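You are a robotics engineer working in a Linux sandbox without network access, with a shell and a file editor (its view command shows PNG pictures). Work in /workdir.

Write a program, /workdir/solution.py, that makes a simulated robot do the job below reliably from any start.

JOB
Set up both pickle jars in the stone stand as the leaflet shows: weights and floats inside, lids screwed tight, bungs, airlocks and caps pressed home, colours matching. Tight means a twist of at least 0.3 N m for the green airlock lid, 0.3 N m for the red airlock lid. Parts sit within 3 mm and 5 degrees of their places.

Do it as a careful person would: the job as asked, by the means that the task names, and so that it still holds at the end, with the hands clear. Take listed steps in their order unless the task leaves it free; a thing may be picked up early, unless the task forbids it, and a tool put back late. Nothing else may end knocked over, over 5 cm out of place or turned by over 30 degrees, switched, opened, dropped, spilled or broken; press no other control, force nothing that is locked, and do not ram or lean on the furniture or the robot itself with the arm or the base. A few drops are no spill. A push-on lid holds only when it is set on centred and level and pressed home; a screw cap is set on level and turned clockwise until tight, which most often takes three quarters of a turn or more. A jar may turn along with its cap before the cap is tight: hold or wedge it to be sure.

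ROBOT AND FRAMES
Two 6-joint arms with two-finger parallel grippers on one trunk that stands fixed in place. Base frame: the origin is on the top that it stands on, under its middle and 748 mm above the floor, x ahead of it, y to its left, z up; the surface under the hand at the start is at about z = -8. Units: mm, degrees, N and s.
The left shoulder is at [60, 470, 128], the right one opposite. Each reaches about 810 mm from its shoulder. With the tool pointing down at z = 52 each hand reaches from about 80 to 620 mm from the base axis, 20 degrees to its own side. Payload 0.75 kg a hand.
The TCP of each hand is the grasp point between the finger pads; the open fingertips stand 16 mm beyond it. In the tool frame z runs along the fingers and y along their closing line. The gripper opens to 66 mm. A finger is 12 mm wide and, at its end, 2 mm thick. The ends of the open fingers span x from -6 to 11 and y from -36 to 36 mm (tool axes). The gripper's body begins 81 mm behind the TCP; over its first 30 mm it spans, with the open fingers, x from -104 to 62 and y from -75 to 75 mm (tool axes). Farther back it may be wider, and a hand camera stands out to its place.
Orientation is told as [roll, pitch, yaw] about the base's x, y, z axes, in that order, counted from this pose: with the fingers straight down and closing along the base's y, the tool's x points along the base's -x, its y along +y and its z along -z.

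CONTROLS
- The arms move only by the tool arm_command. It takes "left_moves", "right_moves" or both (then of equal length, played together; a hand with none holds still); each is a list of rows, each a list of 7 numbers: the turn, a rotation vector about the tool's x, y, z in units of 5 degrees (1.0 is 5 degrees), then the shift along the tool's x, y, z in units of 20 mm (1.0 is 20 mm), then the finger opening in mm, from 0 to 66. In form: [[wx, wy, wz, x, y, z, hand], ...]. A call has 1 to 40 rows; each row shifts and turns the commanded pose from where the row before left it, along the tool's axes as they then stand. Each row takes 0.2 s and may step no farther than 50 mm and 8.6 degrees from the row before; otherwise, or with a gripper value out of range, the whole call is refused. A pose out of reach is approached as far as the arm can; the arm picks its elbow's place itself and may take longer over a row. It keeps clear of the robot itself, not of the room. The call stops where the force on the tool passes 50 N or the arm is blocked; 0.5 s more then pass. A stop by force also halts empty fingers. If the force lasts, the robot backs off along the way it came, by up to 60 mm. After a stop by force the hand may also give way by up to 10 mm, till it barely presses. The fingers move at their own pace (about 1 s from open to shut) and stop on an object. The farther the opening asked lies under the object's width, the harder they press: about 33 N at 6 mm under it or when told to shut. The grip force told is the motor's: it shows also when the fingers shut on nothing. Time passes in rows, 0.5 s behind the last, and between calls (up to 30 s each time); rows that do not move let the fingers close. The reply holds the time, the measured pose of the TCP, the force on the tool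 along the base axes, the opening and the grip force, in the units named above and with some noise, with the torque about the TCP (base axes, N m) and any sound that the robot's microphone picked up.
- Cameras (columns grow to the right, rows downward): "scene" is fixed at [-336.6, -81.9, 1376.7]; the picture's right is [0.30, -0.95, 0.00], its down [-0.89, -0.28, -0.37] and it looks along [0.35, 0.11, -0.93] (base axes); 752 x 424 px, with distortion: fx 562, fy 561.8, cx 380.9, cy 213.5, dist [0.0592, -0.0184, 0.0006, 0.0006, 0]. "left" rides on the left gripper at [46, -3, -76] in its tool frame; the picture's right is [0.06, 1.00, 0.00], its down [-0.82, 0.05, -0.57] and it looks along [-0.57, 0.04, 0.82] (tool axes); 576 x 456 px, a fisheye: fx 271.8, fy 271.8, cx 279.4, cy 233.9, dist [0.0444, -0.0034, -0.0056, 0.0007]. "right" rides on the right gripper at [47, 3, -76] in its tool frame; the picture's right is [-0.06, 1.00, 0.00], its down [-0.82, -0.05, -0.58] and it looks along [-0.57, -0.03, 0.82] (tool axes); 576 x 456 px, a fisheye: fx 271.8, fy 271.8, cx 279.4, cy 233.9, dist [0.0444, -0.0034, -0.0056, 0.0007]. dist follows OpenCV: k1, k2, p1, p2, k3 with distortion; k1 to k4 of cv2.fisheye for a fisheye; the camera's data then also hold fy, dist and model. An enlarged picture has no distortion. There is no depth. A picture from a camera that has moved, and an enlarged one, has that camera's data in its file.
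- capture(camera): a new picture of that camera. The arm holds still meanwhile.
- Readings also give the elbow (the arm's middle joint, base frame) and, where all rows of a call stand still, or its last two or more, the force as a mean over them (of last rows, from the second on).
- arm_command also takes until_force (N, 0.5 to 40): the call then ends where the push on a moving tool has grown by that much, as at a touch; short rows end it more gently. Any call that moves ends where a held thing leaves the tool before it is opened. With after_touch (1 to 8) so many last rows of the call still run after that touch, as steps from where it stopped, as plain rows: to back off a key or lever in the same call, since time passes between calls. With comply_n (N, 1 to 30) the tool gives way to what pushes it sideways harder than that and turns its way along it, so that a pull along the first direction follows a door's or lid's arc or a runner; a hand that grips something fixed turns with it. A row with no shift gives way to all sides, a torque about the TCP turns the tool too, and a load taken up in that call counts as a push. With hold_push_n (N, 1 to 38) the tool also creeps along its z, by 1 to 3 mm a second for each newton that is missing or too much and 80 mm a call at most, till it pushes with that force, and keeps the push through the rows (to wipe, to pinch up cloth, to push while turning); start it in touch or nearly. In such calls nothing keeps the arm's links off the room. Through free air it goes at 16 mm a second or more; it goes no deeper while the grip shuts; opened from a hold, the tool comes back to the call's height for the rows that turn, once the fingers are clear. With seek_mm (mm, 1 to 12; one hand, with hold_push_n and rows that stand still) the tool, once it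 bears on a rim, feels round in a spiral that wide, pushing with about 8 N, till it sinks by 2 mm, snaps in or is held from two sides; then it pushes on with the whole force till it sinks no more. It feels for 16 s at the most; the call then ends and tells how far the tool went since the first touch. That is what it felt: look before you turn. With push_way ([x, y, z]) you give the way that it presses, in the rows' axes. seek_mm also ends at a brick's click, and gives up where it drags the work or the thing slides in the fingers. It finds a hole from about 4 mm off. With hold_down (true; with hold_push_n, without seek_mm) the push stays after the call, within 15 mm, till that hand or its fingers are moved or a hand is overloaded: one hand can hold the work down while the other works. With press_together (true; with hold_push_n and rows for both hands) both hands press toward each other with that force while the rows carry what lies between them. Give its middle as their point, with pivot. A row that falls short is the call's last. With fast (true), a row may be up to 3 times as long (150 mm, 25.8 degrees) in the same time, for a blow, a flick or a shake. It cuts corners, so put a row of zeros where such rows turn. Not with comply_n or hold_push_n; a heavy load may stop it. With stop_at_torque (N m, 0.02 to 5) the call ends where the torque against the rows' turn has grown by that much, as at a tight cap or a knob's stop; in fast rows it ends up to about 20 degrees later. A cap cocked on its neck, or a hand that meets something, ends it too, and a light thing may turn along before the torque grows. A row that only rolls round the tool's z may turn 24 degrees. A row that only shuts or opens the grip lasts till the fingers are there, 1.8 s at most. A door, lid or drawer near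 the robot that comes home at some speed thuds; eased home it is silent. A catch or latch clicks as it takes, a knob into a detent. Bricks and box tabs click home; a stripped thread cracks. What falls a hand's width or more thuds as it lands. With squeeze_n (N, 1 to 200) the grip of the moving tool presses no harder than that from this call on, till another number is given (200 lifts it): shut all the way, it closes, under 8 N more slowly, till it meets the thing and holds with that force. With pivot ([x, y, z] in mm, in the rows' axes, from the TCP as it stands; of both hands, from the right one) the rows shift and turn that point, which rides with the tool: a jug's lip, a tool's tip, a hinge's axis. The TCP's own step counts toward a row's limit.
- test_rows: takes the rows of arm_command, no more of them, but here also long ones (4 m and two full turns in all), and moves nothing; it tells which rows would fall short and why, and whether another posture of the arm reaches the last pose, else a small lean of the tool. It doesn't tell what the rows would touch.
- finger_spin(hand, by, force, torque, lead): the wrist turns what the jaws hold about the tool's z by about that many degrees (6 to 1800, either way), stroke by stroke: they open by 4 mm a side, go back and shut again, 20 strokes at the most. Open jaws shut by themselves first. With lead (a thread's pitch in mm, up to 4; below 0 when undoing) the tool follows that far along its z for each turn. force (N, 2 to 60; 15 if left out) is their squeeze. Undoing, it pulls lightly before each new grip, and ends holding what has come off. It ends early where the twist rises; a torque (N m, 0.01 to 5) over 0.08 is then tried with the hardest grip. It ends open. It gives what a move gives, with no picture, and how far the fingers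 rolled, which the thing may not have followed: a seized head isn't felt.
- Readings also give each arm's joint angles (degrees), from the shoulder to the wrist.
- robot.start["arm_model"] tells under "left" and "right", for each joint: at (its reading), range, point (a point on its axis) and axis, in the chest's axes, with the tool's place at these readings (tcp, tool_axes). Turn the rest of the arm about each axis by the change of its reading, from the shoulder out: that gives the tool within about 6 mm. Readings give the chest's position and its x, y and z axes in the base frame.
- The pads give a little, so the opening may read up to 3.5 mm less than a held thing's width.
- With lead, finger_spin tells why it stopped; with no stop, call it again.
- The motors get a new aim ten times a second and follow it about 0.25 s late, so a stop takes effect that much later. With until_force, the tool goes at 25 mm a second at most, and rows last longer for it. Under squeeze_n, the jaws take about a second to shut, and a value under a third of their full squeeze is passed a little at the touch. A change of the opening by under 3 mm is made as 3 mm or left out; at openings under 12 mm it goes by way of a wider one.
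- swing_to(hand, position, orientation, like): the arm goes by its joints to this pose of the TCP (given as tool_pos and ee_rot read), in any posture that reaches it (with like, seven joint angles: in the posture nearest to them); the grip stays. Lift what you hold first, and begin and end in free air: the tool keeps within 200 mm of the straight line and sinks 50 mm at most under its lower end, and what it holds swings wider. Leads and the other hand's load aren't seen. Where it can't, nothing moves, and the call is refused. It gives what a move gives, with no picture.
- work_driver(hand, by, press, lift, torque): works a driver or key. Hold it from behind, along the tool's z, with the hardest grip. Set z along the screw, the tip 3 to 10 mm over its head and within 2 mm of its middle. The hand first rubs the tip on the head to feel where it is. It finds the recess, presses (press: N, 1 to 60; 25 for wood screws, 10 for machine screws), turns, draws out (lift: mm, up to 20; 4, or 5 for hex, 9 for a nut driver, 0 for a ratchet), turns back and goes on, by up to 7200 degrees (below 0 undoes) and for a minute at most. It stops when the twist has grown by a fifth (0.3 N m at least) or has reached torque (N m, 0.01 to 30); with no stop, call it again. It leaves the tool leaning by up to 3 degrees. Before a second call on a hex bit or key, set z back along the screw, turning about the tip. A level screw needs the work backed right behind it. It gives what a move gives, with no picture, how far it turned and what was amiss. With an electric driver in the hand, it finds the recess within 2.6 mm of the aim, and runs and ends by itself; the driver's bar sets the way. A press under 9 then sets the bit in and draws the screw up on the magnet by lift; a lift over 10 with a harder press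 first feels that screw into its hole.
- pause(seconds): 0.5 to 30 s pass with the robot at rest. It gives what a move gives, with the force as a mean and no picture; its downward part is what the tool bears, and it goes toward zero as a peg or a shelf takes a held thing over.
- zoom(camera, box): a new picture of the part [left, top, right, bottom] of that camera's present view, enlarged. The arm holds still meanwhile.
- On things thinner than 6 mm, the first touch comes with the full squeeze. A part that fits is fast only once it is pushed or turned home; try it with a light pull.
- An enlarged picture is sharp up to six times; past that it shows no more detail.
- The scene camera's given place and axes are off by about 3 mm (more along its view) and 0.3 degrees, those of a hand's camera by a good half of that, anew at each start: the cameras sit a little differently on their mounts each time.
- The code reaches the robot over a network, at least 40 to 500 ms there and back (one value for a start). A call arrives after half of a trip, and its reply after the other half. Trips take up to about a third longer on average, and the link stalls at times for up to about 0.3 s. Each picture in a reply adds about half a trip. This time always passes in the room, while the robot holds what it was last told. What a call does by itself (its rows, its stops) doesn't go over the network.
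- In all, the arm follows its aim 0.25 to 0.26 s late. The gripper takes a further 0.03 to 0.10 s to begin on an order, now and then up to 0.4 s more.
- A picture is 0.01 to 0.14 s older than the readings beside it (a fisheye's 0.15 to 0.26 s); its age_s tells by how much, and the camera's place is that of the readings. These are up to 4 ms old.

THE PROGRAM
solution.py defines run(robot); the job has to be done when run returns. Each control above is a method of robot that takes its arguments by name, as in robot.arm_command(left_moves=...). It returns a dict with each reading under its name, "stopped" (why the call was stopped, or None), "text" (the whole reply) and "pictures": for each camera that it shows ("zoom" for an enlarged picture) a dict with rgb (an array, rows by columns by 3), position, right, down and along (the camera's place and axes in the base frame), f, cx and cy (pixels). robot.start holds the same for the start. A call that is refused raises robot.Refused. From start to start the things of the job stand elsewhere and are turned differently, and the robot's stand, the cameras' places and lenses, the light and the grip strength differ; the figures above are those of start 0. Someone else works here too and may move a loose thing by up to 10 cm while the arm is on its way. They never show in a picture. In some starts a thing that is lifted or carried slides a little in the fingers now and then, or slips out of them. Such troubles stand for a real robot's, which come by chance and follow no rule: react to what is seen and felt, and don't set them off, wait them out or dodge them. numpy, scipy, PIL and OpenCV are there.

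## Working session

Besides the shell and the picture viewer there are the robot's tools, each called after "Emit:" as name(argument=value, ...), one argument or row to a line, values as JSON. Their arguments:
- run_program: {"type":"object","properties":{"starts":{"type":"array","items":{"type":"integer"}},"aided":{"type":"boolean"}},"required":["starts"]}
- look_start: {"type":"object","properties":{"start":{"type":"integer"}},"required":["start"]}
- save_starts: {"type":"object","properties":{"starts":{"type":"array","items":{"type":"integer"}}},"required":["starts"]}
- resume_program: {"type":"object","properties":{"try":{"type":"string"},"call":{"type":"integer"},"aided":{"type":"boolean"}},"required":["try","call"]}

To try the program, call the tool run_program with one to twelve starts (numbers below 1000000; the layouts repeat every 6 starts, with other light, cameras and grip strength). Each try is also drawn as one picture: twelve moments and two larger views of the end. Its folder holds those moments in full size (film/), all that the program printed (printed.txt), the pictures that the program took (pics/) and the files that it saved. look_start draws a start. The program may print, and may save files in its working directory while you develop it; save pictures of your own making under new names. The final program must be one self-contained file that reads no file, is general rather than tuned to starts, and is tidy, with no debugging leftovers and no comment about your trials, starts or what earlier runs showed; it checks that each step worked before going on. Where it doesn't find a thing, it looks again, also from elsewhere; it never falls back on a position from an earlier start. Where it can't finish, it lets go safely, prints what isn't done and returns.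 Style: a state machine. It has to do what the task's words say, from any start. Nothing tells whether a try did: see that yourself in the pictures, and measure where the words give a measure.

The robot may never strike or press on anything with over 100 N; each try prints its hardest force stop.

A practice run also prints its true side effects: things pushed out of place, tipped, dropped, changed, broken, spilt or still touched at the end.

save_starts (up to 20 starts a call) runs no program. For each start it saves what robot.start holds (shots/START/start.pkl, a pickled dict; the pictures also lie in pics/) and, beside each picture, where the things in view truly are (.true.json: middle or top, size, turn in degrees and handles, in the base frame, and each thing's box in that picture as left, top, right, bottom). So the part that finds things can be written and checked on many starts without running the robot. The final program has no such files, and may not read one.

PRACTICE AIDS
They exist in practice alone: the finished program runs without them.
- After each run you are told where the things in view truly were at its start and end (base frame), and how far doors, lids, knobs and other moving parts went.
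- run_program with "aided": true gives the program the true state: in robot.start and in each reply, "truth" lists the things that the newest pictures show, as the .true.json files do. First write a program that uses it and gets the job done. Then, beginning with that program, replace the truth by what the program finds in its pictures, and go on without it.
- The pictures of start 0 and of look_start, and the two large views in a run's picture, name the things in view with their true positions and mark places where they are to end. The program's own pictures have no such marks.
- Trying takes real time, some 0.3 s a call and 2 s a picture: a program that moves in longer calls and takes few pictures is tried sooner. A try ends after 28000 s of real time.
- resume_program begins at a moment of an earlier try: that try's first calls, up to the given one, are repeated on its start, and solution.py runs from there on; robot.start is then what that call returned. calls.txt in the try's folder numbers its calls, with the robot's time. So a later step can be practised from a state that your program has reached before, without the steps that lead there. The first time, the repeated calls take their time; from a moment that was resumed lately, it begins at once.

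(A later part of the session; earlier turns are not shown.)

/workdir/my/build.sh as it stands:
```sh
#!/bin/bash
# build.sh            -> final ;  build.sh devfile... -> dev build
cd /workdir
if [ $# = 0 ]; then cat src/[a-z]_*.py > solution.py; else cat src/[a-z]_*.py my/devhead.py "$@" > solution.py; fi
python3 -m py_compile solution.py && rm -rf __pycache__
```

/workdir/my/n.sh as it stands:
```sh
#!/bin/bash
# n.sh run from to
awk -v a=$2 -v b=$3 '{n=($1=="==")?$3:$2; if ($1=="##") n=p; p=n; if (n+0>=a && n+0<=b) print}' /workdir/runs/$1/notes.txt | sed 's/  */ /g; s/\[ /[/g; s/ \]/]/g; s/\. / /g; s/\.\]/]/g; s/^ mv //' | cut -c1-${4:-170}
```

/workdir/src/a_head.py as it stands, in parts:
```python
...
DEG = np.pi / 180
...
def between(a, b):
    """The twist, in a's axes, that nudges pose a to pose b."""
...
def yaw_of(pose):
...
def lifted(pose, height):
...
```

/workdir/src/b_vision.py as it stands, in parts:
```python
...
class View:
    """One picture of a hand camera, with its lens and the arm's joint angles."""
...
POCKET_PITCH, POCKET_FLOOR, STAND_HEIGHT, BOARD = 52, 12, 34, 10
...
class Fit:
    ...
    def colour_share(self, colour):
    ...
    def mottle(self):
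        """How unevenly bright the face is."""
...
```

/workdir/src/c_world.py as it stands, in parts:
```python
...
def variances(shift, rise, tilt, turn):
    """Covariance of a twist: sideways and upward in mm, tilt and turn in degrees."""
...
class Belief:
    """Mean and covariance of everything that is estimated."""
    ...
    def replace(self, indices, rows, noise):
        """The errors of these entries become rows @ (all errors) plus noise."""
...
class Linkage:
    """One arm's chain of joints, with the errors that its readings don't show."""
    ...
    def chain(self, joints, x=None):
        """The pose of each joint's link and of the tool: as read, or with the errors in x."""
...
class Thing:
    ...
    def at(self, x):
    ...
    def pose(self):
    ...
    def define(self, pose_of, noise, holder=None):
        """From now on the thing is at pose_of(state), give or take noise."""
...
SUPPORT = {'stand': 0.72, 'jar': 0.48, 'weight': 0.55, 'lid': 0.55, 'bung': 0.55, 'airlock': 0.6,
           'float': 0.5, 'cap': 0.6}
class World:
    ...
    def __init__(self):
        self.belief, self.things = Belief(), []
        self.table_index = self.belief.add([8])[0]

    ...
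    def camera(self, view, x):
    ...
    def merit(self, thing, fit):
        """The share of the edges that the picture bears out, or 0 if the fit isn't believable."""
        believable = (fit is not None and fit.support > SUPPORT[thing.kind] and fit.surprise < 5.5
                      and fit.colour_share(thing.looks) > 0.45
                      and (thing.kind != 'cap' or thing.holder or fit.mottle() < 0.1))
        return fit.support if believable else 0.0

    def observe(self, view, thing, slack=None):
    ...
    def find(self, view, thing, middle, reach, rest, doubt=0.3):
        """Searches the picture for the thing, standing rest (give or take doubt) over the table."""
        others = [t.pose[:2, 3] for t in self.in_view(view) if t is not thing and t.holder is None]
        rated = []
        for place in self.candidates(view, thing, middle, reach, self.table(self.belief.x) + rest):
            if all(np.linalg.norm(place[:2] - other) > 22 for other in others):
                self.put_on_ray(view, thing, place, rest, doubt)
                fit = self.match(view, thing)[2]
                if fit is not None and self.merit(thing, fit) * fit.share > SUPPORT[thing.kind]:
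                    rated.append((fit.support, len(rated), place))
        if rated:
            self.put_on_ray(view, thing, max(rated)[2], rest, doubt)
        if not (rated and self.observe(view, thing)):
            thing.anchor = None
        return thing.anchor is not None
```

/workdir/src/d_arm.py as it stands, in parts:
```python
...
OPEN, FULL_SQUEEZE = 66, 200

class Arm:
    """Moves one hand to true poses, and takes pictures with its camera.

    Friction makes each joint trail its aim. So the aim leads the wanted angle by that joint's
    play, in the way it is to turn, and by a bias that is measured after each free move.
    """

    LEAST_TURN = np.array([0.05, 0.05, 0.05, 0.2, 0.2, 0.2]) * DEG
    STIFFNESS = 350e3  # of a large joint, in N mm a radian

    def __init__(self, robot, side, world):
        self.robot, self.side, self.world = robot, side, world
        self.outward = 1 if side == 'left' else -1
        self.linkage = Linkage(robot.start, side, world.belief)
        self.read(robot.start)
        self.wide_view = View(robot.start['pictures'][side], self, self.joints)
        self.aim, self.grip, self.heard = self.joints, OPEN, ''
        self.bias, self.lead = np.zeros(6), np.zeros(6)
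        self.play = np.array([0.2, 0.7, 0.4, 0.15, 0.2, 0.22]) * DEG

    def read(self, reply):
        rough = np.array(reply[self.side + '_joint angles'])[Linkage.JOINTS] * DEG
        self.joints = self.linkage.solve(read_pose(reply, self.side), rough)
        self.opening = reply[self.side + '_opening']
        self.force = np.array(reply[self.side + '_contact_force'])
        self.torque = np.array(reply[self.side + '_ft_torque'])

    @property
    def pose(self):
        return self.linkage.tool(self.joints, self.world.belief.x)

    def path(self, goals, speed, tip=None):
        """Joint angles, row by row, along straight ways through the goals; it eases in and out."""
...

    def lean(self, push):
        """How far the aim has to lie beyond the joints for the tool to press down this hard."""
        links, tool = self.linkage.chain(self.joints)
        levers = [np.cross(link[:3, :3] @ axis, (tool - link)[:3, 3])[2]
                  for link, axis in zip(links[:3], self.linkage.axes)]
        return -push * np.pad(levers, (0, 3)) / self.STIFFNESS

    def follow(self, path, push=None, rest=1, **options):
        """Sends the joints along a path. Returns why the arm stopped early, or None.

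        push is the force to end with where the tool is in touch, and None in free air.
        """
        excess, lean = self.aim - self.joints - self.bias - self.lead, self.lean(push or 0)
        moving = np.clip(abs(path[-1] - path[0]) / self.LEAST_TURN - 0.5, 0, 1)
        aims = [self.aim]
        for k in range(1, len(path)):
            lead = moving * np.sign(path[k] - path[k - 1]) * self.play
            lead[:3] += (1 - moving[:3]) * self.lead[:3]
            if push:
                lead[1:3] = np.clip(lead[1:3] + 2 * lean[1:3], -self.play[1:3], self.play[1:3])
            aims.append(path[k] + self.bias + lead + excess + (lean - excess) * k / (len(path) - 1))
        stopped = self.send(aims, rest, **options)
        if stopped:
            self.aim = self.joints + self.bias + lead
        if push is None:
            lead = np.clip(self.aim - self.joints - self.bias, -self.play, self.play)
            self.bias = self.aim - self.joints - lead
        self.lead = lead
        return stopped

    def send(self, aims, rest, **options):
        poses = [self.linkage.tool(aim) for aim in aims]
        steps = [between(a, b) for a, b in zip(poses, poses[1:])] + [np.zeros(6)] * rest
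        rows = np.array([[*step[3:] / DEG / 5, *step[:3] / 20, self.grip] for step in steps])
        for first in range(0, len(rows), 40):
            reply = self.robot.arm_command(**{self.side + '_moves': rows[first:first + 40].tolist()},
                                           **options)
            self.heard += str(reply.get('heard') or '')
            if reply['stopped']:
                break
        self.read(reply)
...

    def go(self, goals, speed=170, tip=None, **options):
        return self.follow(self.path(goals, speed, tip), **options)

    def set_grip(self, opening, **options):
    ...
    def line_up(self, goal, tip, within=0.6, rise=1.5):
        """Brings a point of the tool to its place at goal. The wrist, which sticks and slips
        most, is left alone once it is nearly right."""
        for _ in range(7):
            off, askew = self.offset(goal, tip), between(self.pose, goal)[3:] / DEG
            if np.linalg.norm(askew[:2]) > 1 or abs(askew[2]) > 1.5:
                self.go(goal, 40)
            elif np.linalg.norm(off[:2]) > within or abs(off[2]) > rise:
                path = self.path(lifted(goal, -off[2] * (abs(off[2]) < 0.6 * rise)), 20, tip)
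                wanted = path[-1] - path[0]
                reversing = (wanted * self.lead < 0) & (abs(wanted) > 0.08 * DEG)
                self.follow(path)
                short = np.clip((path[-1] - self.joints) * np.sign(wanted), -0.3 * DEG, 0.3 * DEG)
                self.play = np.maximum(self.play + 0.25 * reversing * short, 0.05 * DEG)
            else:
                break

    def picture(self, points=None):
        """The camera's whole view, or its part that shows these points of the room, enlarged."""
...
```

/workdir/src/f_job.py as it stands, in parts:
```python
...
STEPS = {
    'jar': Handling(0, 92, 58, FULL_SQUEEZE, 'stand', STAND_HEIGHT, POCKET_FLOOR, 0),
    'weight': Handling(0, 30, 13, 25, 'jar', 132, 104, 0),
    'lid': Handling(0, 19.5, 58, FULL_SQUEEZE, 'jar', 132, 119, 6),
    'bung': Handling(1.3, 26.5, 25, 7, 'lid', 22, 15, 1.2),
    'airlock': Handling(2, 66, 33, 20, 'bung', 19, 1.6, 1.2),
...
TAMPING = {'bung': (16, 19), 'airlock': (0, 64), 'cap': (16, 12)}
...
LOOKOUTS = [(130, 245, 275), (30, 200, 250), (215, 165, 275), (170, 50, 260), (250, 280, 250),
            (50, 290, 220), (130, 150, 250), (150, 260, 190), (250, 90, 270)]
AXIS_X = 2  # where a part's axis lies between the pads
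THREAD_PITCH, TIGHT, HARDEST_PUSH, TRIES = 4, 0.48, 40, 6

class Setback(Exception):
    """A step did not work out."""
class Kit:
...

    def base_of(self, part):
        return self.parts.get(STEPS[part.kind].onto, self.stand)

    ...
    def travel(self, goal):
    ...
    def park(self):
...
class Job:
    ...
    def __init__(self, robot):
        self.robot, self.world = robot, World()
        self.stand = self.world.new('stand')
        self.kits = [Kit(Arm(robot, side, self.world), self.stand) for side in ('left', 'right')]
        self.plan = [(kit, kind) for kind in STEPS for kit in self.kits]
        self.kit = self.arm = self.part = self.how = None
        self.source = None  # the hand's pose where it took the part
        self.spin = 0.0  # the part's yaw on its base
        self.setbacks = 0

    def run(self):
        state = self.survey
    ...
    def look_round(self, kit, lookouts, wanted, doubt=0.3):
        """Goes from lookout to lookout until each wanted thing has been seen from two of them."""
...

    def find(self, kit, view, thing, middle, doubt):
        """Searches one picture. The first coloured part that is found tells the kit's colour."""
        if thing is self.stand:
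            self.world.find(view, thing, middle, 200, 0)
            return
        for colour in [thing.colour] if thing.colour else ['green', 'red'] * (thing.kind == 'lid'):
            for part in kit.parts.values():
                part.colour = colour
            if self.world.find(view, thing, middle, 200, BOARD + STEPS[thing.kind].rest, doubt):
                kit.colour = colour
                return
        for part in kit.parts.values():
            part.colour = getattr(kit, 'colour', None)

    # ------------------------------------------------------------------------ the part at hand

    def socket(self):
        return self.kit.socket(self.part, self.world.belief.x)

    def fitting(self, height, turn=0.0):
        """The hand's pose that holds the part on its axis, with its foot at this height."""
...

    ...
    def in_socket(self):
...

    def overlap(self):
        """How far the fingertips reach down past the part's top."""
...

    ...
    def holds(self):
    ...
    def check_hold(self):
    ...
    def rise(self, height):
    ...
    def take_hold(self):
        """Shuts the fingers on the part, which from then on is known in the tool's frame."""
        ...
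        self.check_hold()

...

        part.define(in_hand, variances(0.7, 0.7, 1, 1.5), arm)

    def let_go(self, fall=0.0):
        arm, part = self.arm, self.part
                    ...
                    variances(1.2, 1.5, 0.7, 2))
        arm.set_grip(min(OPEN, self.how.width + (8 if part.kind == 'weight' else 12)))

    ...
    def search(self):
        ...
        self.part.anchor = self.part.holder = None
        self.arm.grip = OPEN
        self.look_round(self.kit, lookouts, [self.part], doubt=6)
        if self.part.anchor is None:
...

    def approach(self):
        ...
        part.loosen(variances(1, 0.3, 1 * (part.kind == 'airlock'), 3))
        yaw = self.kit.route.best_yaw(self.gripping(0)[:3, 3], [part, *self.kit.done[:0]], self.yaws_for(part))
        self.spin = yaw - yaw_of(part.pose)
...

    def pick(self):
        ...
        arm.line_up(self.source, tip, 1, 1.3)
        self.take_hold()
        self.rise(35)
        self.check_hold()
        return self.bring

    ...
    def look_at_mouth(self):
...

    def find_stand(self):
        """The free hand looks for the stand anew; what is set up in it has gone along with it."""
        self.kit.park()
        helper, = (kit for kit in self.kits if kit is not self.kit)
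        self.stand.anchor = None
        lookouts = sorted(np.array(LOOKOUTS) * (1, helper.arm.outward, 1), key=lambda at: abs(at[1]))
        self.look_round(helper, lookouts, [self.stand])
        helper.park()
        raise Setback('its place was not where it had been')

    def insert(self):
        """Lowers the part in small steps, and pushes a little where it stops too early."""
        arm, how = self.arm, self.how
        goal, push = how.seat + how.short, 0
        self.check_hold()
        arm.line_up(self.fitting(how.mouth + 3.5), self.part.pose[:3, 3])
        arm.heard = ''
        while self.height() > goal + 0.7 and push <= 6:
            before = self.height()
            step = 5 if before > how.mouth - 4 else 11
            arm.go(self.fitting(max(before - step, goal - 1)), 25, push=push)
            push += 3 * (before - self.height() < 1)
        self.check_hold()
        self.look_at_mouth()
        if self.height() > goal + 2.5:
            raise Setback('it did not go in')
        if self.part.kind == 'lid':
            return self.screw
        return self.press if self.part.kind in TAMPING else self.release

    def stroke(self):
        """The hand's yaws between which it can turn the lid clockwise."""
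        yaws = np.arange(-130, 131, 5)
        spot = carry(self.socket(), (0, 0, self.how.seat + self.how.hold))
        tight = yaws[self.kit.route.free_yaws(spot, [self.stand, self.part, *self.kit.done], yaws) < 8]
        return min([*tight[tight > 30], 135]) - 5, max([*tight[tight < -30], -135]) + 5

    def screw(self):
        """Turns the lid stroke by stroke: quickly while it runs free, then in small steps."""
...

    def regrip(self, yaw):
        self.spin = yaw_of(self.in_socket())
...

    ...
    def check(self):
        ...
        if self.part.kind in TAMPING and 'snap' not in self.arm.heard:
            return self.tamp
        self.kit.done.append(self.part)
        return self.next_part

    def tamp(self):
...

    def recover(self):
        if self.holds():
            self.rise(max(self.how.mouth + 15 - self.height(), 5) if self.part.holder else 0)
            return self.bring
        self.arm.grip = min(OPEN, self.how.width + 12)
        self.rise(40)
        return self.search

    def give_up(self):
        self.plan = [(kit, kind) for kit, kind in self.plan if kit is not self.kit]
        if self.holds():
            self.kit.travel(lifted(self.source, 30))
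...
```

```bash
cd /workdir && my/n.sh 016_start5 268 300 150; grep -l crack runs/016*/notes.txt; grep -h -o -E "thud|click|snap|crack[a-z]*" runs/016*/notes.txt | sort | uniq -c
```

```text
268 l 3 sock [0.2 -0.5 130.4] tilt 0.7 yaw 80 F [2 -11 3] T 0.01 op 56.8 [141 51 147 -9 1] 
269 l 3 sock [0.2 0 135.4] tilt 0.1 yaw 80 F [2 -9 1] T 0.00 op 56.8 [141 52 152 -9 0] 
270 l 2 sock [-0.4 0.5 130.1] tilt 0.2 yaw 80 F [1 -4 4] T -0.05 op 56.8 [141 52 146 -9 0] 
271 l 2 sock [-0.3 0.3 126.8] tilt 0.4 yaw 80 F [1 -2 4] T -0.01 op 56.8 [141 52 143 -8 0] 
272 l 2 sock [-0.2 0.3 126] tilt 0.3 yaw 80 F [-0 1 2] T -0.01 op 56.8 [141 52 142 -8 0] 
273 l 2 sock [-0 -0.1 124.8] tilt 0.1 yaw 80 F [-2 3 8] T 0.00 op 56.8 [141 51 141 -8 0] 
 look 274 jar:T 0.83/0.38 s1.2 lid:T 0.72/0.98 s1.1
== call 274 screw green lid t 436.5
275 l 35 sock [-0.2 0.1 122.8] tilt 0.0 yaw -110 F [2 -7 -1] T 0.09 op 56.8 [140 51 139 161 0] 
276 l 0 sock [-0.6 0.1 122.8] tilt 0.1 yaw -110 F [1 -0 1] T 0.00 op 66.0 [140 50 139 161 0] 
277 l 34 sock [-1 0.1 125.7] tilt 0.3 yaw 80 F [2 -9 0] T -0.04 op 66.0 [140 50 139 161 0] 
278 l 2 sock [0.3 -0.6 126] tilt 0.4 yaw 80 F [-3 8 -0] T -0.02 op 66.0 [140 50 139 161 0] 
279 l 2 sock [-0.1 -0.4 121.6] tilt 0.4 yaw 80 F [0 -2 3] T -0.01 op 66.0 [140 50 139 161 0] 
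280 l 0 sock [-0.6 -0.6 120.9] tilt 0.5 yaw 80 F [-1 2 2] T 0.01 op 56.4 [141 50 139 162 0] 
281 l 35 sock [0 -0.1 118.9] tilt 0.3 yaw -110 F [0 -2 -3] T 0.11 op 56.4 [141 51 137 -28 0] 
282 l 0 sock [-1.6 0.3 118.8] tilt 0.2 yaw -110 F [2 -4 0] T -0.04 op 66.0 [140 50 137 -28 0] 
283 l 34 sock [-1.3 0.2 120.7] tilt 0.2 yaw 80 F [2 -10 2] T -0.05 op 66.0 [140 50 137 -28 0] 
284 l 2 sock [0.6 -1.3 119.3] tilt 0.2 yaw 80 F [-2 9 -3] T 0.00 op 66.0 [140 50 137 -28 0] 
285 l 1 sock [0.5 -0.9 119.6] tilt 0.3 yaw 80 F [2 -7 -2] T 0.01 op 66.0 [140 50 137 -28 0] 
286 l 0 sock [-0.3 -0.7 120.5] tilt 0.1 yaw 80 F [1 -7 1] T 0.04 op 56.8 [141 50 137 -28 0] 
287 l 35 sock [-1.4 0.5 119.1] tilt 0.1 yaw -68 F [1 -1 0] T -0.03 op 56.8 [139 51 136 -176 1] stopped in row 28 (left hand): the torque grew by the a
288 l 8 sock [-0.7 -0.3 118.7] tilt 0.2 yaw -73 F [0 -2 1] T -0.06 op 56.8 [140 50 136 180 0] stopped in row 4 (left hand): the torque grew by the amo
289 l 8 sock [-0.6 -0.4 118.7] tilt 0.2 yaw -77 F [-0 -1 0] T -0.07 op 56.8 [140 50 135 175 0] stopped in row 4 (left hand): the torque grew by the am
290 l 7 sock [-0.5 -0.3 118.7] tilt 0.3 yaw -81 F [1 -0 -1] T -0.02 op 56.8 [140 50 135 172 0] stopped in row 4 (left hand): the torque grew by the am
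291 l 6 sock [0.2 -0.7 118.6] tilt 0.2 yaw -83 F [0 2 0] T -0.07 op 56.8 [141 50 135 170 0] stopped in row 3 (left hand): the torque grew by the amoun
292 l 6 sock [1 -0.8 118.6] tilt 0.3 yaw -86 F [-0 1 -0] T -0.08 op 56.8 [142 50 135 166 0] stopped in row 3 (left hand): the torque grew by the amoun
293 l 5 sock [1.4 -0.7 118.6] tilt 0.2 yaw -89 F [0 0 1] T -0.09 op 56.8 [142 50 135 164 0] stopped in row 3 (left hand): the torque grew by the amoun
294 l 5 sock [0.3 -1 118.6] tilt 0.3 yaw -94 F [-0 1 0] T -0.05 op 56.8 [141 50 135 158 0] stopped in row 4 (left hand): the torque grew by the amount
295 l 4 sock [0.7 -1.3 118.6] tilt 0.2 yaw -99 F [0 0 1] T -0.04 op 56.8 [141 49 135 154 0] stopped in row 4 (left hand): the torque grew by the amoun
296 l 3 sock [0.5 -1.2 118.6] tilt 0.3 yaw -102 F [-1 2 2] T -0.06 op 56.8 [141 50 135 150 0] stopped in row 4 (left hand): the torque grew by the amo
297 l 2 sock [0.8 -1.4 118.6] tilt 0.2 yaw -105 F [0 0 2] T -0.04 op 56.8 [141 49 135 148 0] stopped in row 3 (left hand): the torque grew by the amou
298 l 0 sock [0.6 -1.4 118.6] tilt 0.2 yaw -105 F [-0 2 -1] T 0.02 op 66.0 [141 49 135 148 0] 
299 l 33 sock [-0.2 -0.8 114.1] tilt 0.8 yaw 80 F [2 -6 -0] T 0.00 op 66.0 [141 49 135 148 0] 
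300 l 3 sock [0.4 -0.1 117.8] tilt 0.5 yaw 81 F [3 -10 0] T -0.02 op 66.0 [141 49 135 148 0] 
```

```bash
cd /workdir && cp -r src src_016 && mv src_016 my/ && python3 - <<'EOF'
import re
s=open('src/d_arm.py').read()
a=s.index('class Arm:'); b=s.index('    def read(self')
s=s[:a]+'''class Arm:
    """Moves one hand to true poses, and takes pictures with its camera.

    Each joint trails its aim: by a sag under the arm's weight, and by a play from friction in
    the way it turns. The aim leads by both, and each free move improves what is known of them.
    """

    # With the upper arm upright, and what is added for each radian that it leans forward.
    SAG = np.array([(0, -0.85, -0.37, 0.1, 0.14, 0), (0, -1, 0, 0, 0, 0)]) * DEG
    PLAY = np.array([(0.14, 0.96, 0.46, 0.1, 0.25, 0.18), (0, 0.56, 0, 0, 0, 0)]) * DEG
    LEAST_TURN = np.array([0.07, 0.08, 0.08, 0.2, 0.2, 0.2]) * DEG
    STIFFNESS = 350e3  # of a large joint, in N mm a radian

    def __init__(self, robot, side, world):
        self.robot, self.side, self.world = robot, side, world
        self.outward = 1 if side == 'left' else -1
        self.linkage = Linkage(robot.start, side, world.belief)
        self.grip, self.load, self.heard = OPEN, 0, ''
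        self.more_sag, self.more_play, self.doubt = np.zeros(6), np.zeros(6), 0.4
        self.read(robot.start)
        self.aim = self.joints + 0.6 * self.lag(self.joints, 0)
        self.wide_view = View(robot.start['pictures'][side], self, self.joints)
        world.arms.append(self)

'''+s[b:]
s=s.replace("""        self.torque = np.array(reply[self.side + '_ft_torque'])
""","""        self.torque = np.array(reply[self.side + '_ft_torque'])
        if reply.get('stopped'):
            self.aim = self.joints + np.clip(0, self.lag(self.joints, -1), self.lag(self.joints, 1))
            self.doubt = 0.4
""")
a=s.index('    def lean(self'); b=s.index('    def go(self')
s=s[:a]+'''    def lean(self, push):
        """How far the aim has to lie beyond the joints for the tool to press down this hard."""
        links, tool = self.linkage.chain(self.joints)
        levers = [np.cross(link[:3, :3] @ axis, (tool - link)[:3, 3])[2]
                  for link, axis in zip(links[:3], self.linkage.axes)]
        return -push * np.pad(levers, (0, 3)) / self.STIFFNESS

    def lag(self, joints, way):
        """How far the joints trail their aim at these angles, as they turn this way (1 or -1)."""
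        reach, weight = joints[..., 1:2], self.lean(self.load)
        sag = self.SAG[0] + reach * self.SAG[1] - weight + self.more_sag
        play = self.PLAY[0] + reach * self.PLAY[1] + 0.35 * weight + self.more_play
        return sag + way * np.maximum(play, 0.05 * DEG)

    def follow(self, path, push=None, rest=1, **options):
        """Sends the joints along a path. Returns why the arm stopped early, or None.

        push is the force to end with where the tool is in touch, and None in free air.
        """
        sag, turn = self.lag(path[0], 0), np.ptp(path, axis=0)
        way = np.clip((self.aim - path[0] - sag) / (self.lag(path[0], 1) - sag), -1, 1)
        strain = self.aim - path[0] - self.lag(path[0], way)
        ways = np.where(turn > self.LEAST_TURN, np.sign(np.diff(path, axis=0)), way)
        if push:
            ways[:, 1:3] = np.minimum(ways[:, 1:3] + push / 5, 1)
        if push is None:
            final = strain * (ways[-1] * way > 0) * np.clip(1.5 - turn / (0.6 * DEG), 0, 1)
        else:
            final = self.lean(push)
        aims = path[1:] + self.lag(path[1:], ways) + np.linspace(strain, final, len(path))[1:]
        stopped = self.send([self.aim, *aims], rest, **options)
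        if push is None and not stopped:
            miss = (path[-1] + final - self.joints) * (turn > self.LEAST_TURN)
            miss = np.clip(miss, -0.8 * DEG, 0.8 * DEG)
            self.more_sag += (0.2 + self.doubt) * miss
            self.more_play += 0.1 * ways[-1] * miss
            self.doubt *= 0.7
        return stopped

    def send(self, aims, rest, **options):
        poses = [self.linkage.tool(aim) for aim in aims]
        steps = [between(a, b) for a, b in zip(poses, poses[1:])] + [np.zeros(6)] * rest
        rows = np.array([[*step[3:] / DEG / 5, *step[:3] / 20, self.grip] for step in steps])
        for first in range(0, len(rows), 40):
            reply = self.robot.arm_command(**{self.side + '_moves': rows[first:first + 40].tolist()},
                                           **options)
            self.aim = aims[min(first + 40, len(aims) - 1)]
            self.heard += str(reply.get('heard') or '')
            for arm in self.world.arms:
                arm.read(reply)
            if reply['stopped']:
                return reply['stopped']
        return None

'''+s[b:]
old=s[s.index("                path = self.path(lifted(goal, -off[2]"):s.index("            else:\n                break")]
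s=s.replace(old,"                self.go(lifted(goal, -off[2] * (abs(off[2]) < 0.6 * rise)), 20, tip)\n")
open('src/d_arm.py','w').write(s)

s=open('src/c_world.py').read()
s=s.replace("self.belief, self.things = Belief(), []","self.belief, self.things, self.arms = Belief(), [], []")
s=s.replace('''        believable = (fit is not None and fit.support > SUPPORT[thing.kind] and fit.surprise < 5.5
                      and fit.colour_share(thing.looks) > 0.45
                      and (thing.kind != 'cap' or thing.holder or fit.mottle() < 0.1))
        return fit.support if believable else 0.0
''','''        if fit is None or fit.support < SUPPORT[thing.kind] or fit.surprise > 5.5:
            return 0.0
        if thing.holder or thing.kind == 'jar':
            return fit.support
        plain = thing.kind != 'cap' or fit.mottle() < 0.1
        return fit.support * (plain and fit.colour_share(thing.looks) > 0.45)
''')
s=s.replace("if fit is not None and self.merit(thing, fit) * fit.share > SUPPORT[thing.kind]:","if (fit is not None and self.merit(thing, fit) * fit.share > SUPPORT[thing.kind]\n                        and fit.colour_share(thing.looks) > 0.45):")
open('src/c_world.py','w').write(s)
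EOF
grep -n "Twist\|twist" runs/016_start0/calls.txt | head -3; sed -n 1,5p runs/016_start0/calls.txt
```

```text
1 2.4 s arm_command
2 6.4 s arm_command
3 11.4 s arm_command
4 11.7 s zoom
5 17.7 s arm_command
```

```bash
cd /workdir && python3 - <<'EOF'
s=open('src/f_job.py').read()
def rep(a,b,cnt=1):
    global s
    assert a in s,a
    s=s.replace(a,b,cnt)
def between_(a,b,new):
    global s
    i=s.index(a); j=s.index(b,i); s=s[:i]+new+s[j:]
rep("THREAD_PITCH, TIGHT, HARDEST_PUSH, TRIES = 4, 0.48, 40, 6","THREAD_PITCH, BINDING, TIGHT, HARDEST_PUSH, JAR_LOAD, TRIES = 4, 0.18, 0.48, 40, 7, 6")
rep("""    def base_of(self, part):""","""    def paint(self, colour):
        for part in self.parts.values():
            part.colour = colour

    def base_of(self, part):""")
between_("    def find(self, kit, view","    # ------------------------------------------------------------------------ the part at hand",'''    def find(self, kit, view, thing, middle, doubt):
        """Searches one picture. The lid tells the colour of its kit."""
        if thing is self.stand:
            self.world.find(view, thing, middle, 200, 0)
        elif thing.colour:
            self.world.find(view, thing, middle, 200, BOARD + STEPS[thing.kind].rest, doubt)
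        elif thing.kind == 'lid':
            for colour in ('green', 'red', None):
                kit.paint(colour)
                if colour and self.world.find(view, thing, middle, 200, BOARD, doubt):
                    break

''')
rep("""        self.setbacks = 0

    def run""","""        self.turned = 0.0  # how far the lid has been screwed on
        self.setbacks = 0

    def run""")
rep("[part, *self.kit.done[:0]]","[part]")
rep("""    def overlap(self):""","""    def is_in(self):
        \"\"\"Whether the part has gone into, or over, what it sits on.\"\"\"
        across, height = np.linalg.norm(self.in_socket()[:2, 3]), self.height()
        return across < 5 and -8 < height - self.how.seat < self.how.short + 3

    def overlap(self):""")
rep("""        part.define(in_hand, variances(0.7, 0.7, 1, 1.5), arm)
""","""        part.define(in_hand, variances(0.7, 0.7, 1, 1.5), arm)
        arm.load = JAR_LOAD * (part.kind == 'jar')
""")
rep("""        arm.set_grip(min(OPEN, self.how.width + (8 if""","""        arm.load = 0
        arm.set_grip(min(OPEN, self.how.width + (8 if""")
rep("""        self.setbacks = 0
        for thing""","""        self.setbacks = self.turned = 0
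        for thing""")
rep("""        self.arm.grip = OPEN
        self.look_round""","""        self.arm.grip, self.arm.load = OPEN, 0
        self.look_round""")
rep("""        self.take_hold()
        self.rise(35)""","""        self.take_hold()
        if self.is_in():
            return self.fasten
        self.rise(35)""")
between_("    def find_stand(self):","    def stroke(self):",'''    def find_stand(self):
        """The free hand looks for the stand anew; what is set up in it has gone along with it."""
        self.kit.park()
        helper, = (kit for kit in self.kits if kit is not self.kit)
        lookouts = sorted(np.array(LOOKOUTS) * (1, helper.arm.outward, 1), key=lambda at: abs(at[1]))
        old = self.stand.pose
        self.look_round(helper, lookouts[:4], [self.stand])
        if self.stand.anchor is None:
            self.stand.define(lambda x: old, variances(4, 2, 0.5, 3))
        helper.park()
        raise Setback('its place was not where it had been')

    def insert(self):
        """Lowers the part in small steps, and pushes a little where it stops too early."""
        arm, how = self.arm, self.how
        goal, push = how.seat + how.short, 0
        self.check_hold()
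        arm.line_up(self.fitting(how.mouth + 4), self.part.pose[:3, 3], rise=2)
        arm.heard = ''
        while self.height() > goal + 0.7 and push <= 9:
            before = self.height()
            step = 6 if before > how.mouth - 4 else 11
            arm.go(self.fitting(max(before - step, goal - 1)), 25, push=push)
            push = push + 3 if before - self.height() < 1 else min(push, 3)
        self.check_hold()
        self.look_at_mouth()
        if not self.is_in():
            raise Setback('it did not go in')
        return self.fasten

    def fasten(self):
        if self.part.kind == 'lid':
            return self.screw
        return self.press if self.part.kind in TAMPING else self.release

''')
between_("    def screw(self):","    def regrip(self",'''    def turn(self, angle, push, **options):
        """Turns the lid clockwise along its thread. Returns why the arm stopped early, or None."""
        before, self.spin = yaw_of(self.arm.pose), yaw_of(self.in_socket())
        stopped = self.arm.go([self.fitting(self.height() - THREAD_PITCH * a / 360, -a)
                               for a in np.linspace(0, angle, int(abs(angle) / 15) + 2)[1:]],
                              200, push=push, rest=2, **options)
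        self.turned += before - yaw_of(self.arm.pose)
        self.check_hold()
        return stopped

    def screw(self):
        """Turns the lid, stroke by stroke, until it begins to bind."""
        arm, (first, last) = self.arm, self.stroke()
        while self.turned < 900:
            if yaw_of(arm.pose) < last + 10:
                self.regrip(first)
            if self.turn(yaw_of(arm.pose) - last, 3, stop_at_torque=0.13) or arm.torque[2] > BINDING:
                return self.tighten
        raise Setback('its thread does not take')

    def tighten(self):
        """Winds the wrist up by a few degrees at a time. The push keeps the stand from turning."""
        arm, last, twists = self.arm, self.stroke()[1], [0]
        if yaw_of(arm.pose) < last + 40:
            self.regrip(last + 70)
        while twists[-1] < TIGHT and len(twists) < 14 and np.argmax(twists) > len(twists) - 5:
            wound = max((arm.joints - arm.aim)[5] / DEG, 0)
            self.turn(wound + (4 if twists[-1] < 0.33 else 2), 7)
            twists.append(arm.torque[2])
        arm.go(arm.pose, push=0)
        if max(twists) < 0.38:
            return self.screw
        return self.release

''')
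between_("    def recover(self):","    def give_up",'''    def recover(self):
        if self.part.holder and self.is_in():
            return self.release
        if self.part.holder and self.holds():
            self.rise(np.clip(self.how.mouth + 15 - self.height(), 5, 40))
            return self.bring
        self.arm.grip = min(OPEN, self.how.width + 12)
        self.rise(40)
        return self.search

''')
rep("""        if self.holds():
            self.kit.travel(lifted(self.source, 30))
            self.arm.go(self.source, 40)
            self.let_go()""","""        if self.part.holder:
            if self.holds() and not self.is_in():
                self.kit.travel(lifted(self.source, 30))
                self.arm.go(self.source, 40)
            self.let_go()""")
open('src/f_job.py','w').write(s)
EOF
rm -f my/resume.txt; my/build.sh my/full.py
```

```text
(no output)
```

```bash
cd /workdir && cat > my/ed.py <<'EOF'
class Ed:
    def __init__(s,f): s.f='/workdir/src/'+f; s.s=open(s.f).read()
    def rep(s,a,b):
        assert s.s.count(a)==1,(s.s.count(a),a); s.s=s.s.replace(a,b); s.save()
    def span(s,a,b,new):
        i=s.s.index(a); j=s.s.index(b,i); s.s=s.s[:i]+new+s.s[j:]; s.save()
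    def save(s): open(s.f,'w').write(s.s)
EOF
PYTHONPATH=my python3 - <<'EOF'
from ed import *
e=Ed('f_job.py')
e.rep("""        if max(twists) < 0.38:
            return self.screw
        return self.release
""","""        self.twist = max(twists)
        if self.twist < BINDING:
            return self.screw
        if self.twist < TIGHT_ENOUGH:
            raise Setback('it does not get tight')
        return self.release
""")
e.rep("THREAD_PITCH, BINDING, TIGHT, HARDEST_PUSH, JAR_LOAD, TRIES = 4, 0.18, 0.48, 40, 7, 6","BINDING, TIGHT_ENOUGH, TIGHT = 0.18, 0.39, 0.48  # as read, with the wrist's own friction\nTHREAD_PITCH, HARDEST_PUSH, JAR_LOAD, TRIES = 4, 40, 7, 6")
e.rep("self.setbacks = self.turned = 0","self.setbacks = self.turned = self.twist = 0")
e.rep("        self.turned = 0.0  # how far the lid has been screwed on","        self.turned = self.twist = 0.0  # how far and how hard the lid has been turned")
e.rep("""            return self.tamp
""","""            return self.tamp
        if self.part.kind == 'lid' and self.twist < TIGHT_ENOUGH:
            return self.approach
""")
EOF
my/build.sh my/full.py
```

```text
(no output)
```

Emit:
run_program(
  starts=[0,1,2,3,4,5],
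  aided=true,
)

```text
start 0: the program ran to its end; ended at 892 s after 494 calls; force stops 0; side effects: none; picture: runs/017_start0/film.png
truly, at the start (base frame, mm): jar stand middle [149.0, 8.0, 9.0], turned -71.0 degrees; green tomato jar middle [254.0, 225.0, 68.0], turned -84.0 degrees; pickle weight middle [248.0, 335.0, 15.0], turned -84.0 degrees; airlock float middle [59.0, 264.0, 19.0], turned -84.0 degrees; red pepper jar middle [267.0, -188.0, 68.0], turned -94.0 degrees; pickle weight middle [264.0, -298.0, 15.0], turned -94.0 degrees; airlock float middle [74.0, -232.0, 19.0], turned -94.0 degrees; green airlock lid middle [159.0, 216.0, 13.0], turned -84.0 degrees; green bung middle [80.0, 203.0, 13.0], turned -84.0 degrees; green airlock middle [158.0, 331.0, 41.0], turned -84.0 degrees; green airlock cap middle [68.0, 329.0, 8.0], turned -84.0 degrees; red airlock lid middle [173.0, -181.0, 13.0], turned -94.0 degrees; red bung middle [93.0, -170.0, 13.0], turned -94.0 degrees; red airlock middle [174.0, -296.0, 41.0], turned -94.0 degrees; red airlock cap middle [84.0, -296.0, 8.0], turned -94.0 degrees; pickling leaflet middle [452.0, 32.0, 125.0], turned -86.0 degrees
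truly, at the end (base frame, mm): jar stand middle [149.0, 8.0, 9.0], turned -71.0 degrees; green tomato jar middle [132.0, 56.0, 70.0], turned -71.0 degrees; pickle weight middle [132.0, 57.0, 119.0], turned -46.0 degrees; red pepper jar middle [166.0, -41.0, 70.0], turned -72.0 degrees; pickle weight middle [166.0, -41.0, 119.0], turned -58.0 degrees; airlock float middle [166.0, -41.0, 189.0], turned -95.0 degrees; green airlock lid middle [132.0, 56.0, 134.0], turned -145.0 degrees; green bung middle [132.0, 56.0, 147.0], turned -103.0 degrees; green airlock middle [132.0, 56.0, 176.0], turned -83.0 degrees; green airlock cap middle [132.0, 56.0, 209.0], turned -82.0 degrees; red airlock lid middle [166.0, -41.0, 134.0], turned -146.0 degrees; red bung middle [166.0, -41.0, 147.0], turned -126.0 degrees; red airlock middle [166.0, -41.0, 176.0], turned -95.0 degrees; red airlock cap middle [84.0, -296.0, 8.0], turned -94.0 degrees; pepper board middle [174.0, -237.0, 7.0], turned -94.0 degrees; tomato board middle [158.0, 272.0, 7.0], turned -84.0 degrees
red cap: it is not where it was
red cap: it is not where it was
red cap: it is not where it was
red cap: it is not where it was
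red cap: it is not where it was
red cap: it is not where it was
Not done: red cap

start 1: the program ran to its end; ended at 857 s after 523 calls; force stops 0; side effects: none; picture: runs/017_start1/film.png
truly, at the start (base frame, mm): jar stand middle [158.0, -9.0, 13.0], turned -68.0 degrees; green tomato jar middle [217.0, 181.0, 72.0], turned -87.0 degrees; pickle weight middle [215.0, 291.0, 19.0], turned -87.0 degrees; airlock float middle [24.0, 228.0, 23.0], turned -87.0 degrees; red pepper jar middle [281.0, -193.0, 72.0], turned -86.0 degrees; pickle weight middle [293.0, -302.0, 19.0], turned -86.0 degrees; airlock float middle [95.0, -263.0, 23.0], turned -86.0 degrees; green airlock lid middle [122.0, 175.0, 17.0], turned -87.0 degrees; green bung middle [42.0, 166.0, 16.0], turned -87.0 degrees; green airlock middle [125.0, 291.0, 44.0], turned -87.0 degrees; green airlock cap middle [35.0, 291.0, 12.0], turned -87.0 degrees; red airlock lid middle [186.0, -199.0, 17.0], turned -86.0 degrees; red bung middle [106.0, -199.0, 16.0], turned -86.0 degrees; red airlock middle [203.0, -313.0, 44.0], turned -86.0 degrees; red airlock cap middle [114.0, -325.0, 12.0], turned -86.0 degrees; pickling leaflet middle [430.0, -45.0, 128.0], turned -84.0 degrees
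truly, at the end (base frame, mm): jar stand middle [154.0, -10.0, 13.0], turned -72.0 degrees; green tomato jar middle [138.0, 40.0, 74.0], turned -73.0 degrees; pickle weight middle [139.0, 41.0, 123.0], turned -129.0 degrees; red pepper jar middle [170.0, -60.0, 74.0], turned -73.0 degrees; pickle weight middle [170.0, -59.0, 123.0], turned -49.0 degrees; airlock float middle [171.0, -59.0, 193.0], turned -87.0 degrees; green airlock lid middle [138.0, 40.0, 137.0], turned 169.0 degrees; green bung middle [138.0, 40.0, 151.0], turned -64.0 degrees; green airlock middle [138.0, 40.0, 179.0], turned -87.0 degrees; green airlock cap middle [138.0, 40.0, 213.0], turned -87.0 degrees; red airlock lid middle [170.0, -60.0, 137.0], turned -149.0 degrees; red bung middle [170.0, -60.0, 151.0], turned 74.0 degrees; red airlock middle [170.0, -60.0, 179.0], turned -86.0 degrees; red airlock cap middle [170.0, -60.0, 213.0], turned -86.0 degrees; pepper board middle [194.0, -254.0, 11.0], turned -86.0 degrees; tomato board middle [124.0, 232.0, 11.0], turned -86.0 degrees
red lid: it did not go in
red lid: it did not go in
red lid: it does not get tight
Both jars are set up.

start 2: the program ran to its end; ended at 944 s after 633 calls; force stops 0; side effects: none; picture: runs/017_start2/film.png
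truly, at the start (base frame, mm): jar stand middle [164.0, 13.0, 10.0], turned -69.0 degrees; green tomato jar middle [236.0, 210.0, 69.0], turned -91.0 degrees; pickle weight middle [243.0, 320.0, 16.0], turned -91.0 degrees; airlock float middle [47.0, 270.0, 20.0], turned -91.0 degrees; red pepper jar middle [211.0, -168.0, 69.0], turned -94.0 degrees; pickle weight middle [208.0, -278.0, 16.0], turned -94.0 degrees; airlock float middle [17.0, -211.0, 20.0], turned -94.0 degrees; green airlock lid middle [141.0, 211.0, 14.0], turned -91.0 degrees; green bung middle [61.0, 207.0, 14.0], turned -91.0 degrees; green airlock middle [153.0, 326.0, 42.0], turned -91.0 degrees; green airlock cap middle [63.0, 333.0, 9.0], turned -91.0 degrees; red airlock lid middle [117.0, -160.0, 14.0], turned -94.0 degrees; red bung middle [37.0, -149.0, 14.0], turned -94.0 degrees; red airlock middle [118.0, -276.0, 42.0], turned -94.0 degrees; red airlock cap middle [27.0, -275.0, 9.0], turned -94.0 degrees; checked towel middle [288.0, -589.0, 15.0], its own corners [[260.0, -579.0, -6.0], [386.0, -541.0, -6.0], [389.0, -631.0, -6.0], [138.0, -678.0, -6.0]], 23% lying open
truly, at the end (base frame, mm): jar stand middle [164.0, 13.0, 10.0], turned -69.0 degrees; green tomato jar middle [145.0, 62.0, 71.0], turned -70.0 degrees; pickle weight middle [145.0, 61.0, 120.0], turned -130.0 degrees; airlock float middle [145.0, 62.0, 190.0], turned -91.0 degrees; red pepper jar middle [183.0, -36.0, 71.0], turned -69.0 degrees; pickle weight middle [183.0, -37.0, 120.0], turned -55.0 degrees; airlock float middle [184.0, -37.0, 190.0], turned -101.0 degrees; green airlock lid middle [145.0, 62.0, 134.0], turned -177.0 degrees; green bung middle [145.0, 62.0, 148.0], turned -115.0 degrees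; green airlock middle [145.0, 62.0, 176.0], turned -94.0 degrees; green airlock cap middle [63.0, 333.0, 9.0], turned -91.0 degrees; red airlock lid middle [183.0, -36.0, 135.0], turned 93.0 degrees; red bung middle [183.0, -36.0, 148.0], turned -91.0 degrees; red airlock middle [183.0, -36.0, 176.0], turned -101.0 degrees; red airlock cap middle [183.0, -36.0, 210.0], turned -101.0 degrees; pepper board middle [117.0, -215.0, 8.0], turned -95.0 degrees
green cap: the fingers met something
green cap: the fingers met something
green cap: the fingers met something
green cap: the fingers met something
green cap: the fingers met something
green cap: row 4 steps farther than a row can; nothing moved
green cap: row 5 steps farther than a row can; nothing moved
red cap: row 3 steps farther than a row can; nothing moved
red cap: row 3 steps farther than a row can; nothing moved
Not done: green cap

start 3: the program ran to its end; ended at 789 s after 400 calls; force stops 0; side effects: none; picture: runs/017_start3/film.png
truly, at the start (base frame, mm): jar stand middle [223.0, -15.0, 11.0], turned -93.0 degrees; green tomato jar middle [262.0, 217.0, 70.0], turned -86.0 degrees; pickle weight middle [259.0, 327.0, 17.0], turned -86.0 degrees; airlock float middle [69.0, 261.0, 21.0], turned -86.0 degrees; red pepper jar middle [215.0, -189.0, 70.0], turned -88.0 degrees; pickle weight middle [224.0, -299.0, 17.0], turned -88.0 degrees; airlock float middle [27.0, -255.0, 21.0], turned -88.0 degrees; green airlock lid middle [168.0, 210.0, 15.0], turned -86.0 degrees; green bung middle [88.0, 199.0, 15.0], turned -86.0 degrees; green airlock middle [169.0, 325.0, 43.0], turned -86.0 degrees; green airlock cap middle [79.0, 325.0, 10.0], turned -86.0 degrees; red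 airlock lid middle [120.0, -193.0, 15.0], turned -88.0 degrees; red bung middle [40.0, -191.0, 15.0], turned -88.0 degrees; red airlock middle [135.0, -307.0, 43.0], turned -88.0 degrees; red airlock cap middle [45.0, -317.0, 10.0], turned -88.0 degrees; pickling leaflet middle [438.0, -36.0, 127.0], turned -101.0 degrees
truly, at the end (base frame, mm): jar stand middle [233.0, -16.0, 11.0], turned -103.0 degrees; green tomato jar middle [245.0, 35.0, 72.0], turned -104.0 degrees; pickle weight middle [245.0, 35.0, 121.0], turned -139.0 degrees; airlock float middle [69.0, 260.0, 21.0], turned -86.0 degrees; red pepper jar middle [326.0, -100.0, 41.0], turned -102.0 degrees; pickle weight middle [384.0, -113.0, 21.0], turned -116.0 degrees; airlock float middle [27.0, -255.0, 21.0], turned -88.0 degrees; green airlock lid middle [245.0, 35.0, 136.0], turned -57.0 degrees; green bung middle [89.0, 198.0, 15.0], turned -91.0 degrees; green airlock middle [170.0, 325.0, 43.0], turned -86.0 degrees; green airlock cap middle [79.0, 324.0, 10.0], turned -86.0 degrees; red airlock lid middle [385.0, -113.0, 24.0], turned 78.0 degrees; red bung middle [40.0, -191.0, 15.0], turned -88.0 degrees; red airlock middle [135.0, -307.0, 43.0], turned -88.0 degrees; red airlock cap middle [45.0, -317.0, 10.0], turned -88.0 degrees; tomato board middle [169.0, 264.0, 9.0], turned -86.0 degrees
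red lid: it does not sit in its place
red lid: it is not to be seen standing upright
red lid: it is not to be seen standing upright
red lid: it is not to be seen standing upright
red lid: it is not to be seen standing upright
red lid: it is not to be seen standing upright
green bung: its place was not where it had been
green bung: its place was not where it had been
green bung: its place was not where it had been
green bung: its place was not where it had been
green bung: its place was not where it had been
green bung: its place was not where it had been
Not done: green bung, green airlock, green float, green cap, red lid, red bung, red airlock, red float, red cap

start 4: the program ran to its end; ended at 891 s after 469 calls; force stops 0; side effects: none; picture: runs/017_start4/film.png
truly, at the start (base frame, mm): jar stand middle [168.0, -22.0, 13.0], turned -82.0 degrees; green tomato jar middle [194.0, 178.0, 72.0], turned -85.0 degrees; pickle weight middle [190.0, 288.0, 19.0], turned -85.0 degrees; airlock float middle [0.0, 220.0, 23.0], turned -85.0 degrees; red pepper jar middle [192.0, -202.0, 72.0], turned -92.0 degrees; pickle weight middle [193.0, -312.0, 19.0], turned -92.0 degrees; airlock float middle [0.0, -254.0, 23.0], turned -92.0 degrees; green airlock lid middle [99.0, 170.0, 17.0], turned -85.0 degrees; green bung middle [20.0, 158.0, 16.0], turned -85.0 degrees; green airlock middle [100.0, 285.0, 44.0], turned -85.0 degrees; green airlock cap middle [9.0, 284.0, 12.0], turned -85.0 degrees; red airlock lid middle [97.0, -199.0, 17.0], turned -92.0 degrees; red bung middle [17.0, -191.0, 16.0], turned -92.0 degrees; red airlock middle [103.0, -314.0, 44.0], turned -92.0 degrees; red airlock cap middle [13.0, -317.0, 12.0],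 turned -92.0 degrees; pickling leaflet middle [381.0, -1.0, 129.0], turned -91.0 degrees
truly, at the end (base frame, mm): jar stand middle [168.0, -22.0, 13.0], turned -83.0 degrees; green tomato jar middle [161.0, 30.0, 74.0], turned -84.0 degrees; pickle weight middle [161.0, 29.0, 123.0], turned -127.0 degrees; red pepper jar middle [174.0, -74.0, 74.0], turned -84.0 degrees; pickle weight middle [174.0, -73.0, 123.0], turned -57.0 degrees; green airlock lid middle [161.0, 30.0, 137.0], turned -58.0 degrees; green bung middle [161.0, 30.0, 151.0], turned -86.0 degrees; green airlock middle [161.0, 30.0, 179.0], turned -87.0 degrees; green airlock cap middle [161.0, 30.0, 213.0], turned -85.0 degrees; red airlock lid middle [174.0, -74.0, 137.0], turned 133.0 degrees; red bung middle [174.0, -74.0, 151.0], turned -91.0 degrees; red airlock middle [174.0, -74.0, 179.0], turned -92.0 degrees; red airlock cap middle [174.0, -74.0, 213.0], turned -92.0 degrees; pepper board middle [100.0, -255.0, 11.0], turned -92.0 degrees; tomato board middle [100.0, 226.0, 11.0], turned -85.0 degrees; checked towel middle [325.0, -611.0, 18.0], its own corners [[297.0, -605.0, -3.0], [416.0, -550.0, -3.0], [431.0, -639.0, -3.0], [188.0, -719.0, -3.0]], 23% lying open
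red lid: it is not where it was
Both jars are set up.

start 5: the program ran to its end; ended at 890 s after 496 calls; force stops 0; side effects: none; picture: runs/017_start5/film.png
truly, at the start (base frame, mm): jar stand middle [130.0, -1.0, 11.0], turned -101.0 degrees; green tomato jar middle [227.0, 190.0, 70.0], turned -89.0 degrees; pickle weight middle [231.0, 300.0, 17.0], turned -89.0 degrees; airlock float middle [37.0, 245.0, 21.0], turned -89.0 degrees; red pepper jar middle [210.0, -191.0, 70.0], turned -100.0 degrees; pickle weight middle [197.0, -300.0, 17.0], turned -100.0 degrees; airlock float middle [13.0, -216.0, 21.0], turned -100.0 degrees; green airlock lid middle [133.0, 188.0, 15.0], turned -89.0 degrees; green bung middle [53.0, 182.0, 15.0], turned -89.0 degrees; green airlock middle [141.0, 304.0, 43.0], turned -89.0 degrees; green airlock cap middle [51.0, 308.0, 10.0], turned -89.0 degrees; red airlock lid middle [116.0, -175.0, 15.0], turned -100.0 degrees; red bung middle [38.0, -157.0, 15.0], turned -100.0 degrees; red airlock middle [107.0, -290.0, 43.0], turned -100.0 degrees; red airlock cap middle [17.0, -281.0, 10.0], turned -100.0 degrees; checked towel middle [271.0, -616.0, 16.0], its own corners [[243.0, -606.0, -5.0], [369.0, -568.0, -5.0], [372.0, -659.0, -5.0], [120.0, -705.0, -5.0]], 23% lying open
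truly, at the end (base frame, mm): jar stand middle [130.0, -1.0, 11.0], turned -101.0 degrees; green tomato jar middle [140.0, 51.0, 72.0], turned -101.0 degrees; pickle weight middle [142.0, 52.0, 121.0], turned -123.0 degrees; red pepper jar middle [120.0, -52.0, 72.0], turned -102.0 degrees; pickle weight middle [121.0, -52.0, 121.0], turned -137.0 degrees; airlock float middle [120.0, -53.0, 191.0], turned -101.0 degrees; green airlock lid middle [140.0, 51.0, 135.0], turned 177.0 degrees; green bung middle [140.0, 51.0, 149.0], turned -123.0 degrees; green airlock middle [140.0, 51.0, 177.0], turned -89.0 degrees; green airlock cap middle [140.0, 51.0, 211.0], turned -89.0 degrees; red airlock lid middle [120.0, -52.0, 136.0], turned -104.0 degrees; red bung middle [120.0, -52.0, 149.0], turned 12.0 degrees; red airlock middle [120.0, -52.0, 177.0], turned -99.0 degrees; red airlock cap middle [120.0, -52.0, 211.0], turned -100.0 degrees; tomato board middle [136.0, 243.0, 9.0], turned -89.0 degrees; pepper board middle [112.0, -230.0, 9.0], turned -100.0 degrees
Both jars are set up.
```

```bash
cd /workdir; grep -E "^== call .* (screw|tighten|insert|release|check|recover) .*lid" runs/017_start3/notes.txt | head -30
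```

```text
== call 155 insert green lid t 281.1
== call 165 screw green lid t 294.7
== call 176 tighten green lid t 351.2
== call 183 release green lid t 362.1
== call 185 check green lid t 365.3
== call 199 insert red lid t 390.7
== call 205 screw red lid t 399.0
== call 206 tighten red lid t 407.0
== call 214 screw red lid t 419.4
== call 227 tighten red lid t 469.6
== call 231 release red lid t 475.6
== call 233 check red lid t 478.8
== call 236 recover red lid t 481.3
== call 255 recover red lid t 512.3
== call 274 recover red lid t 544.0
== call 293 recover red lid t 577.0
== call 312 recover red lid t 610.0
```

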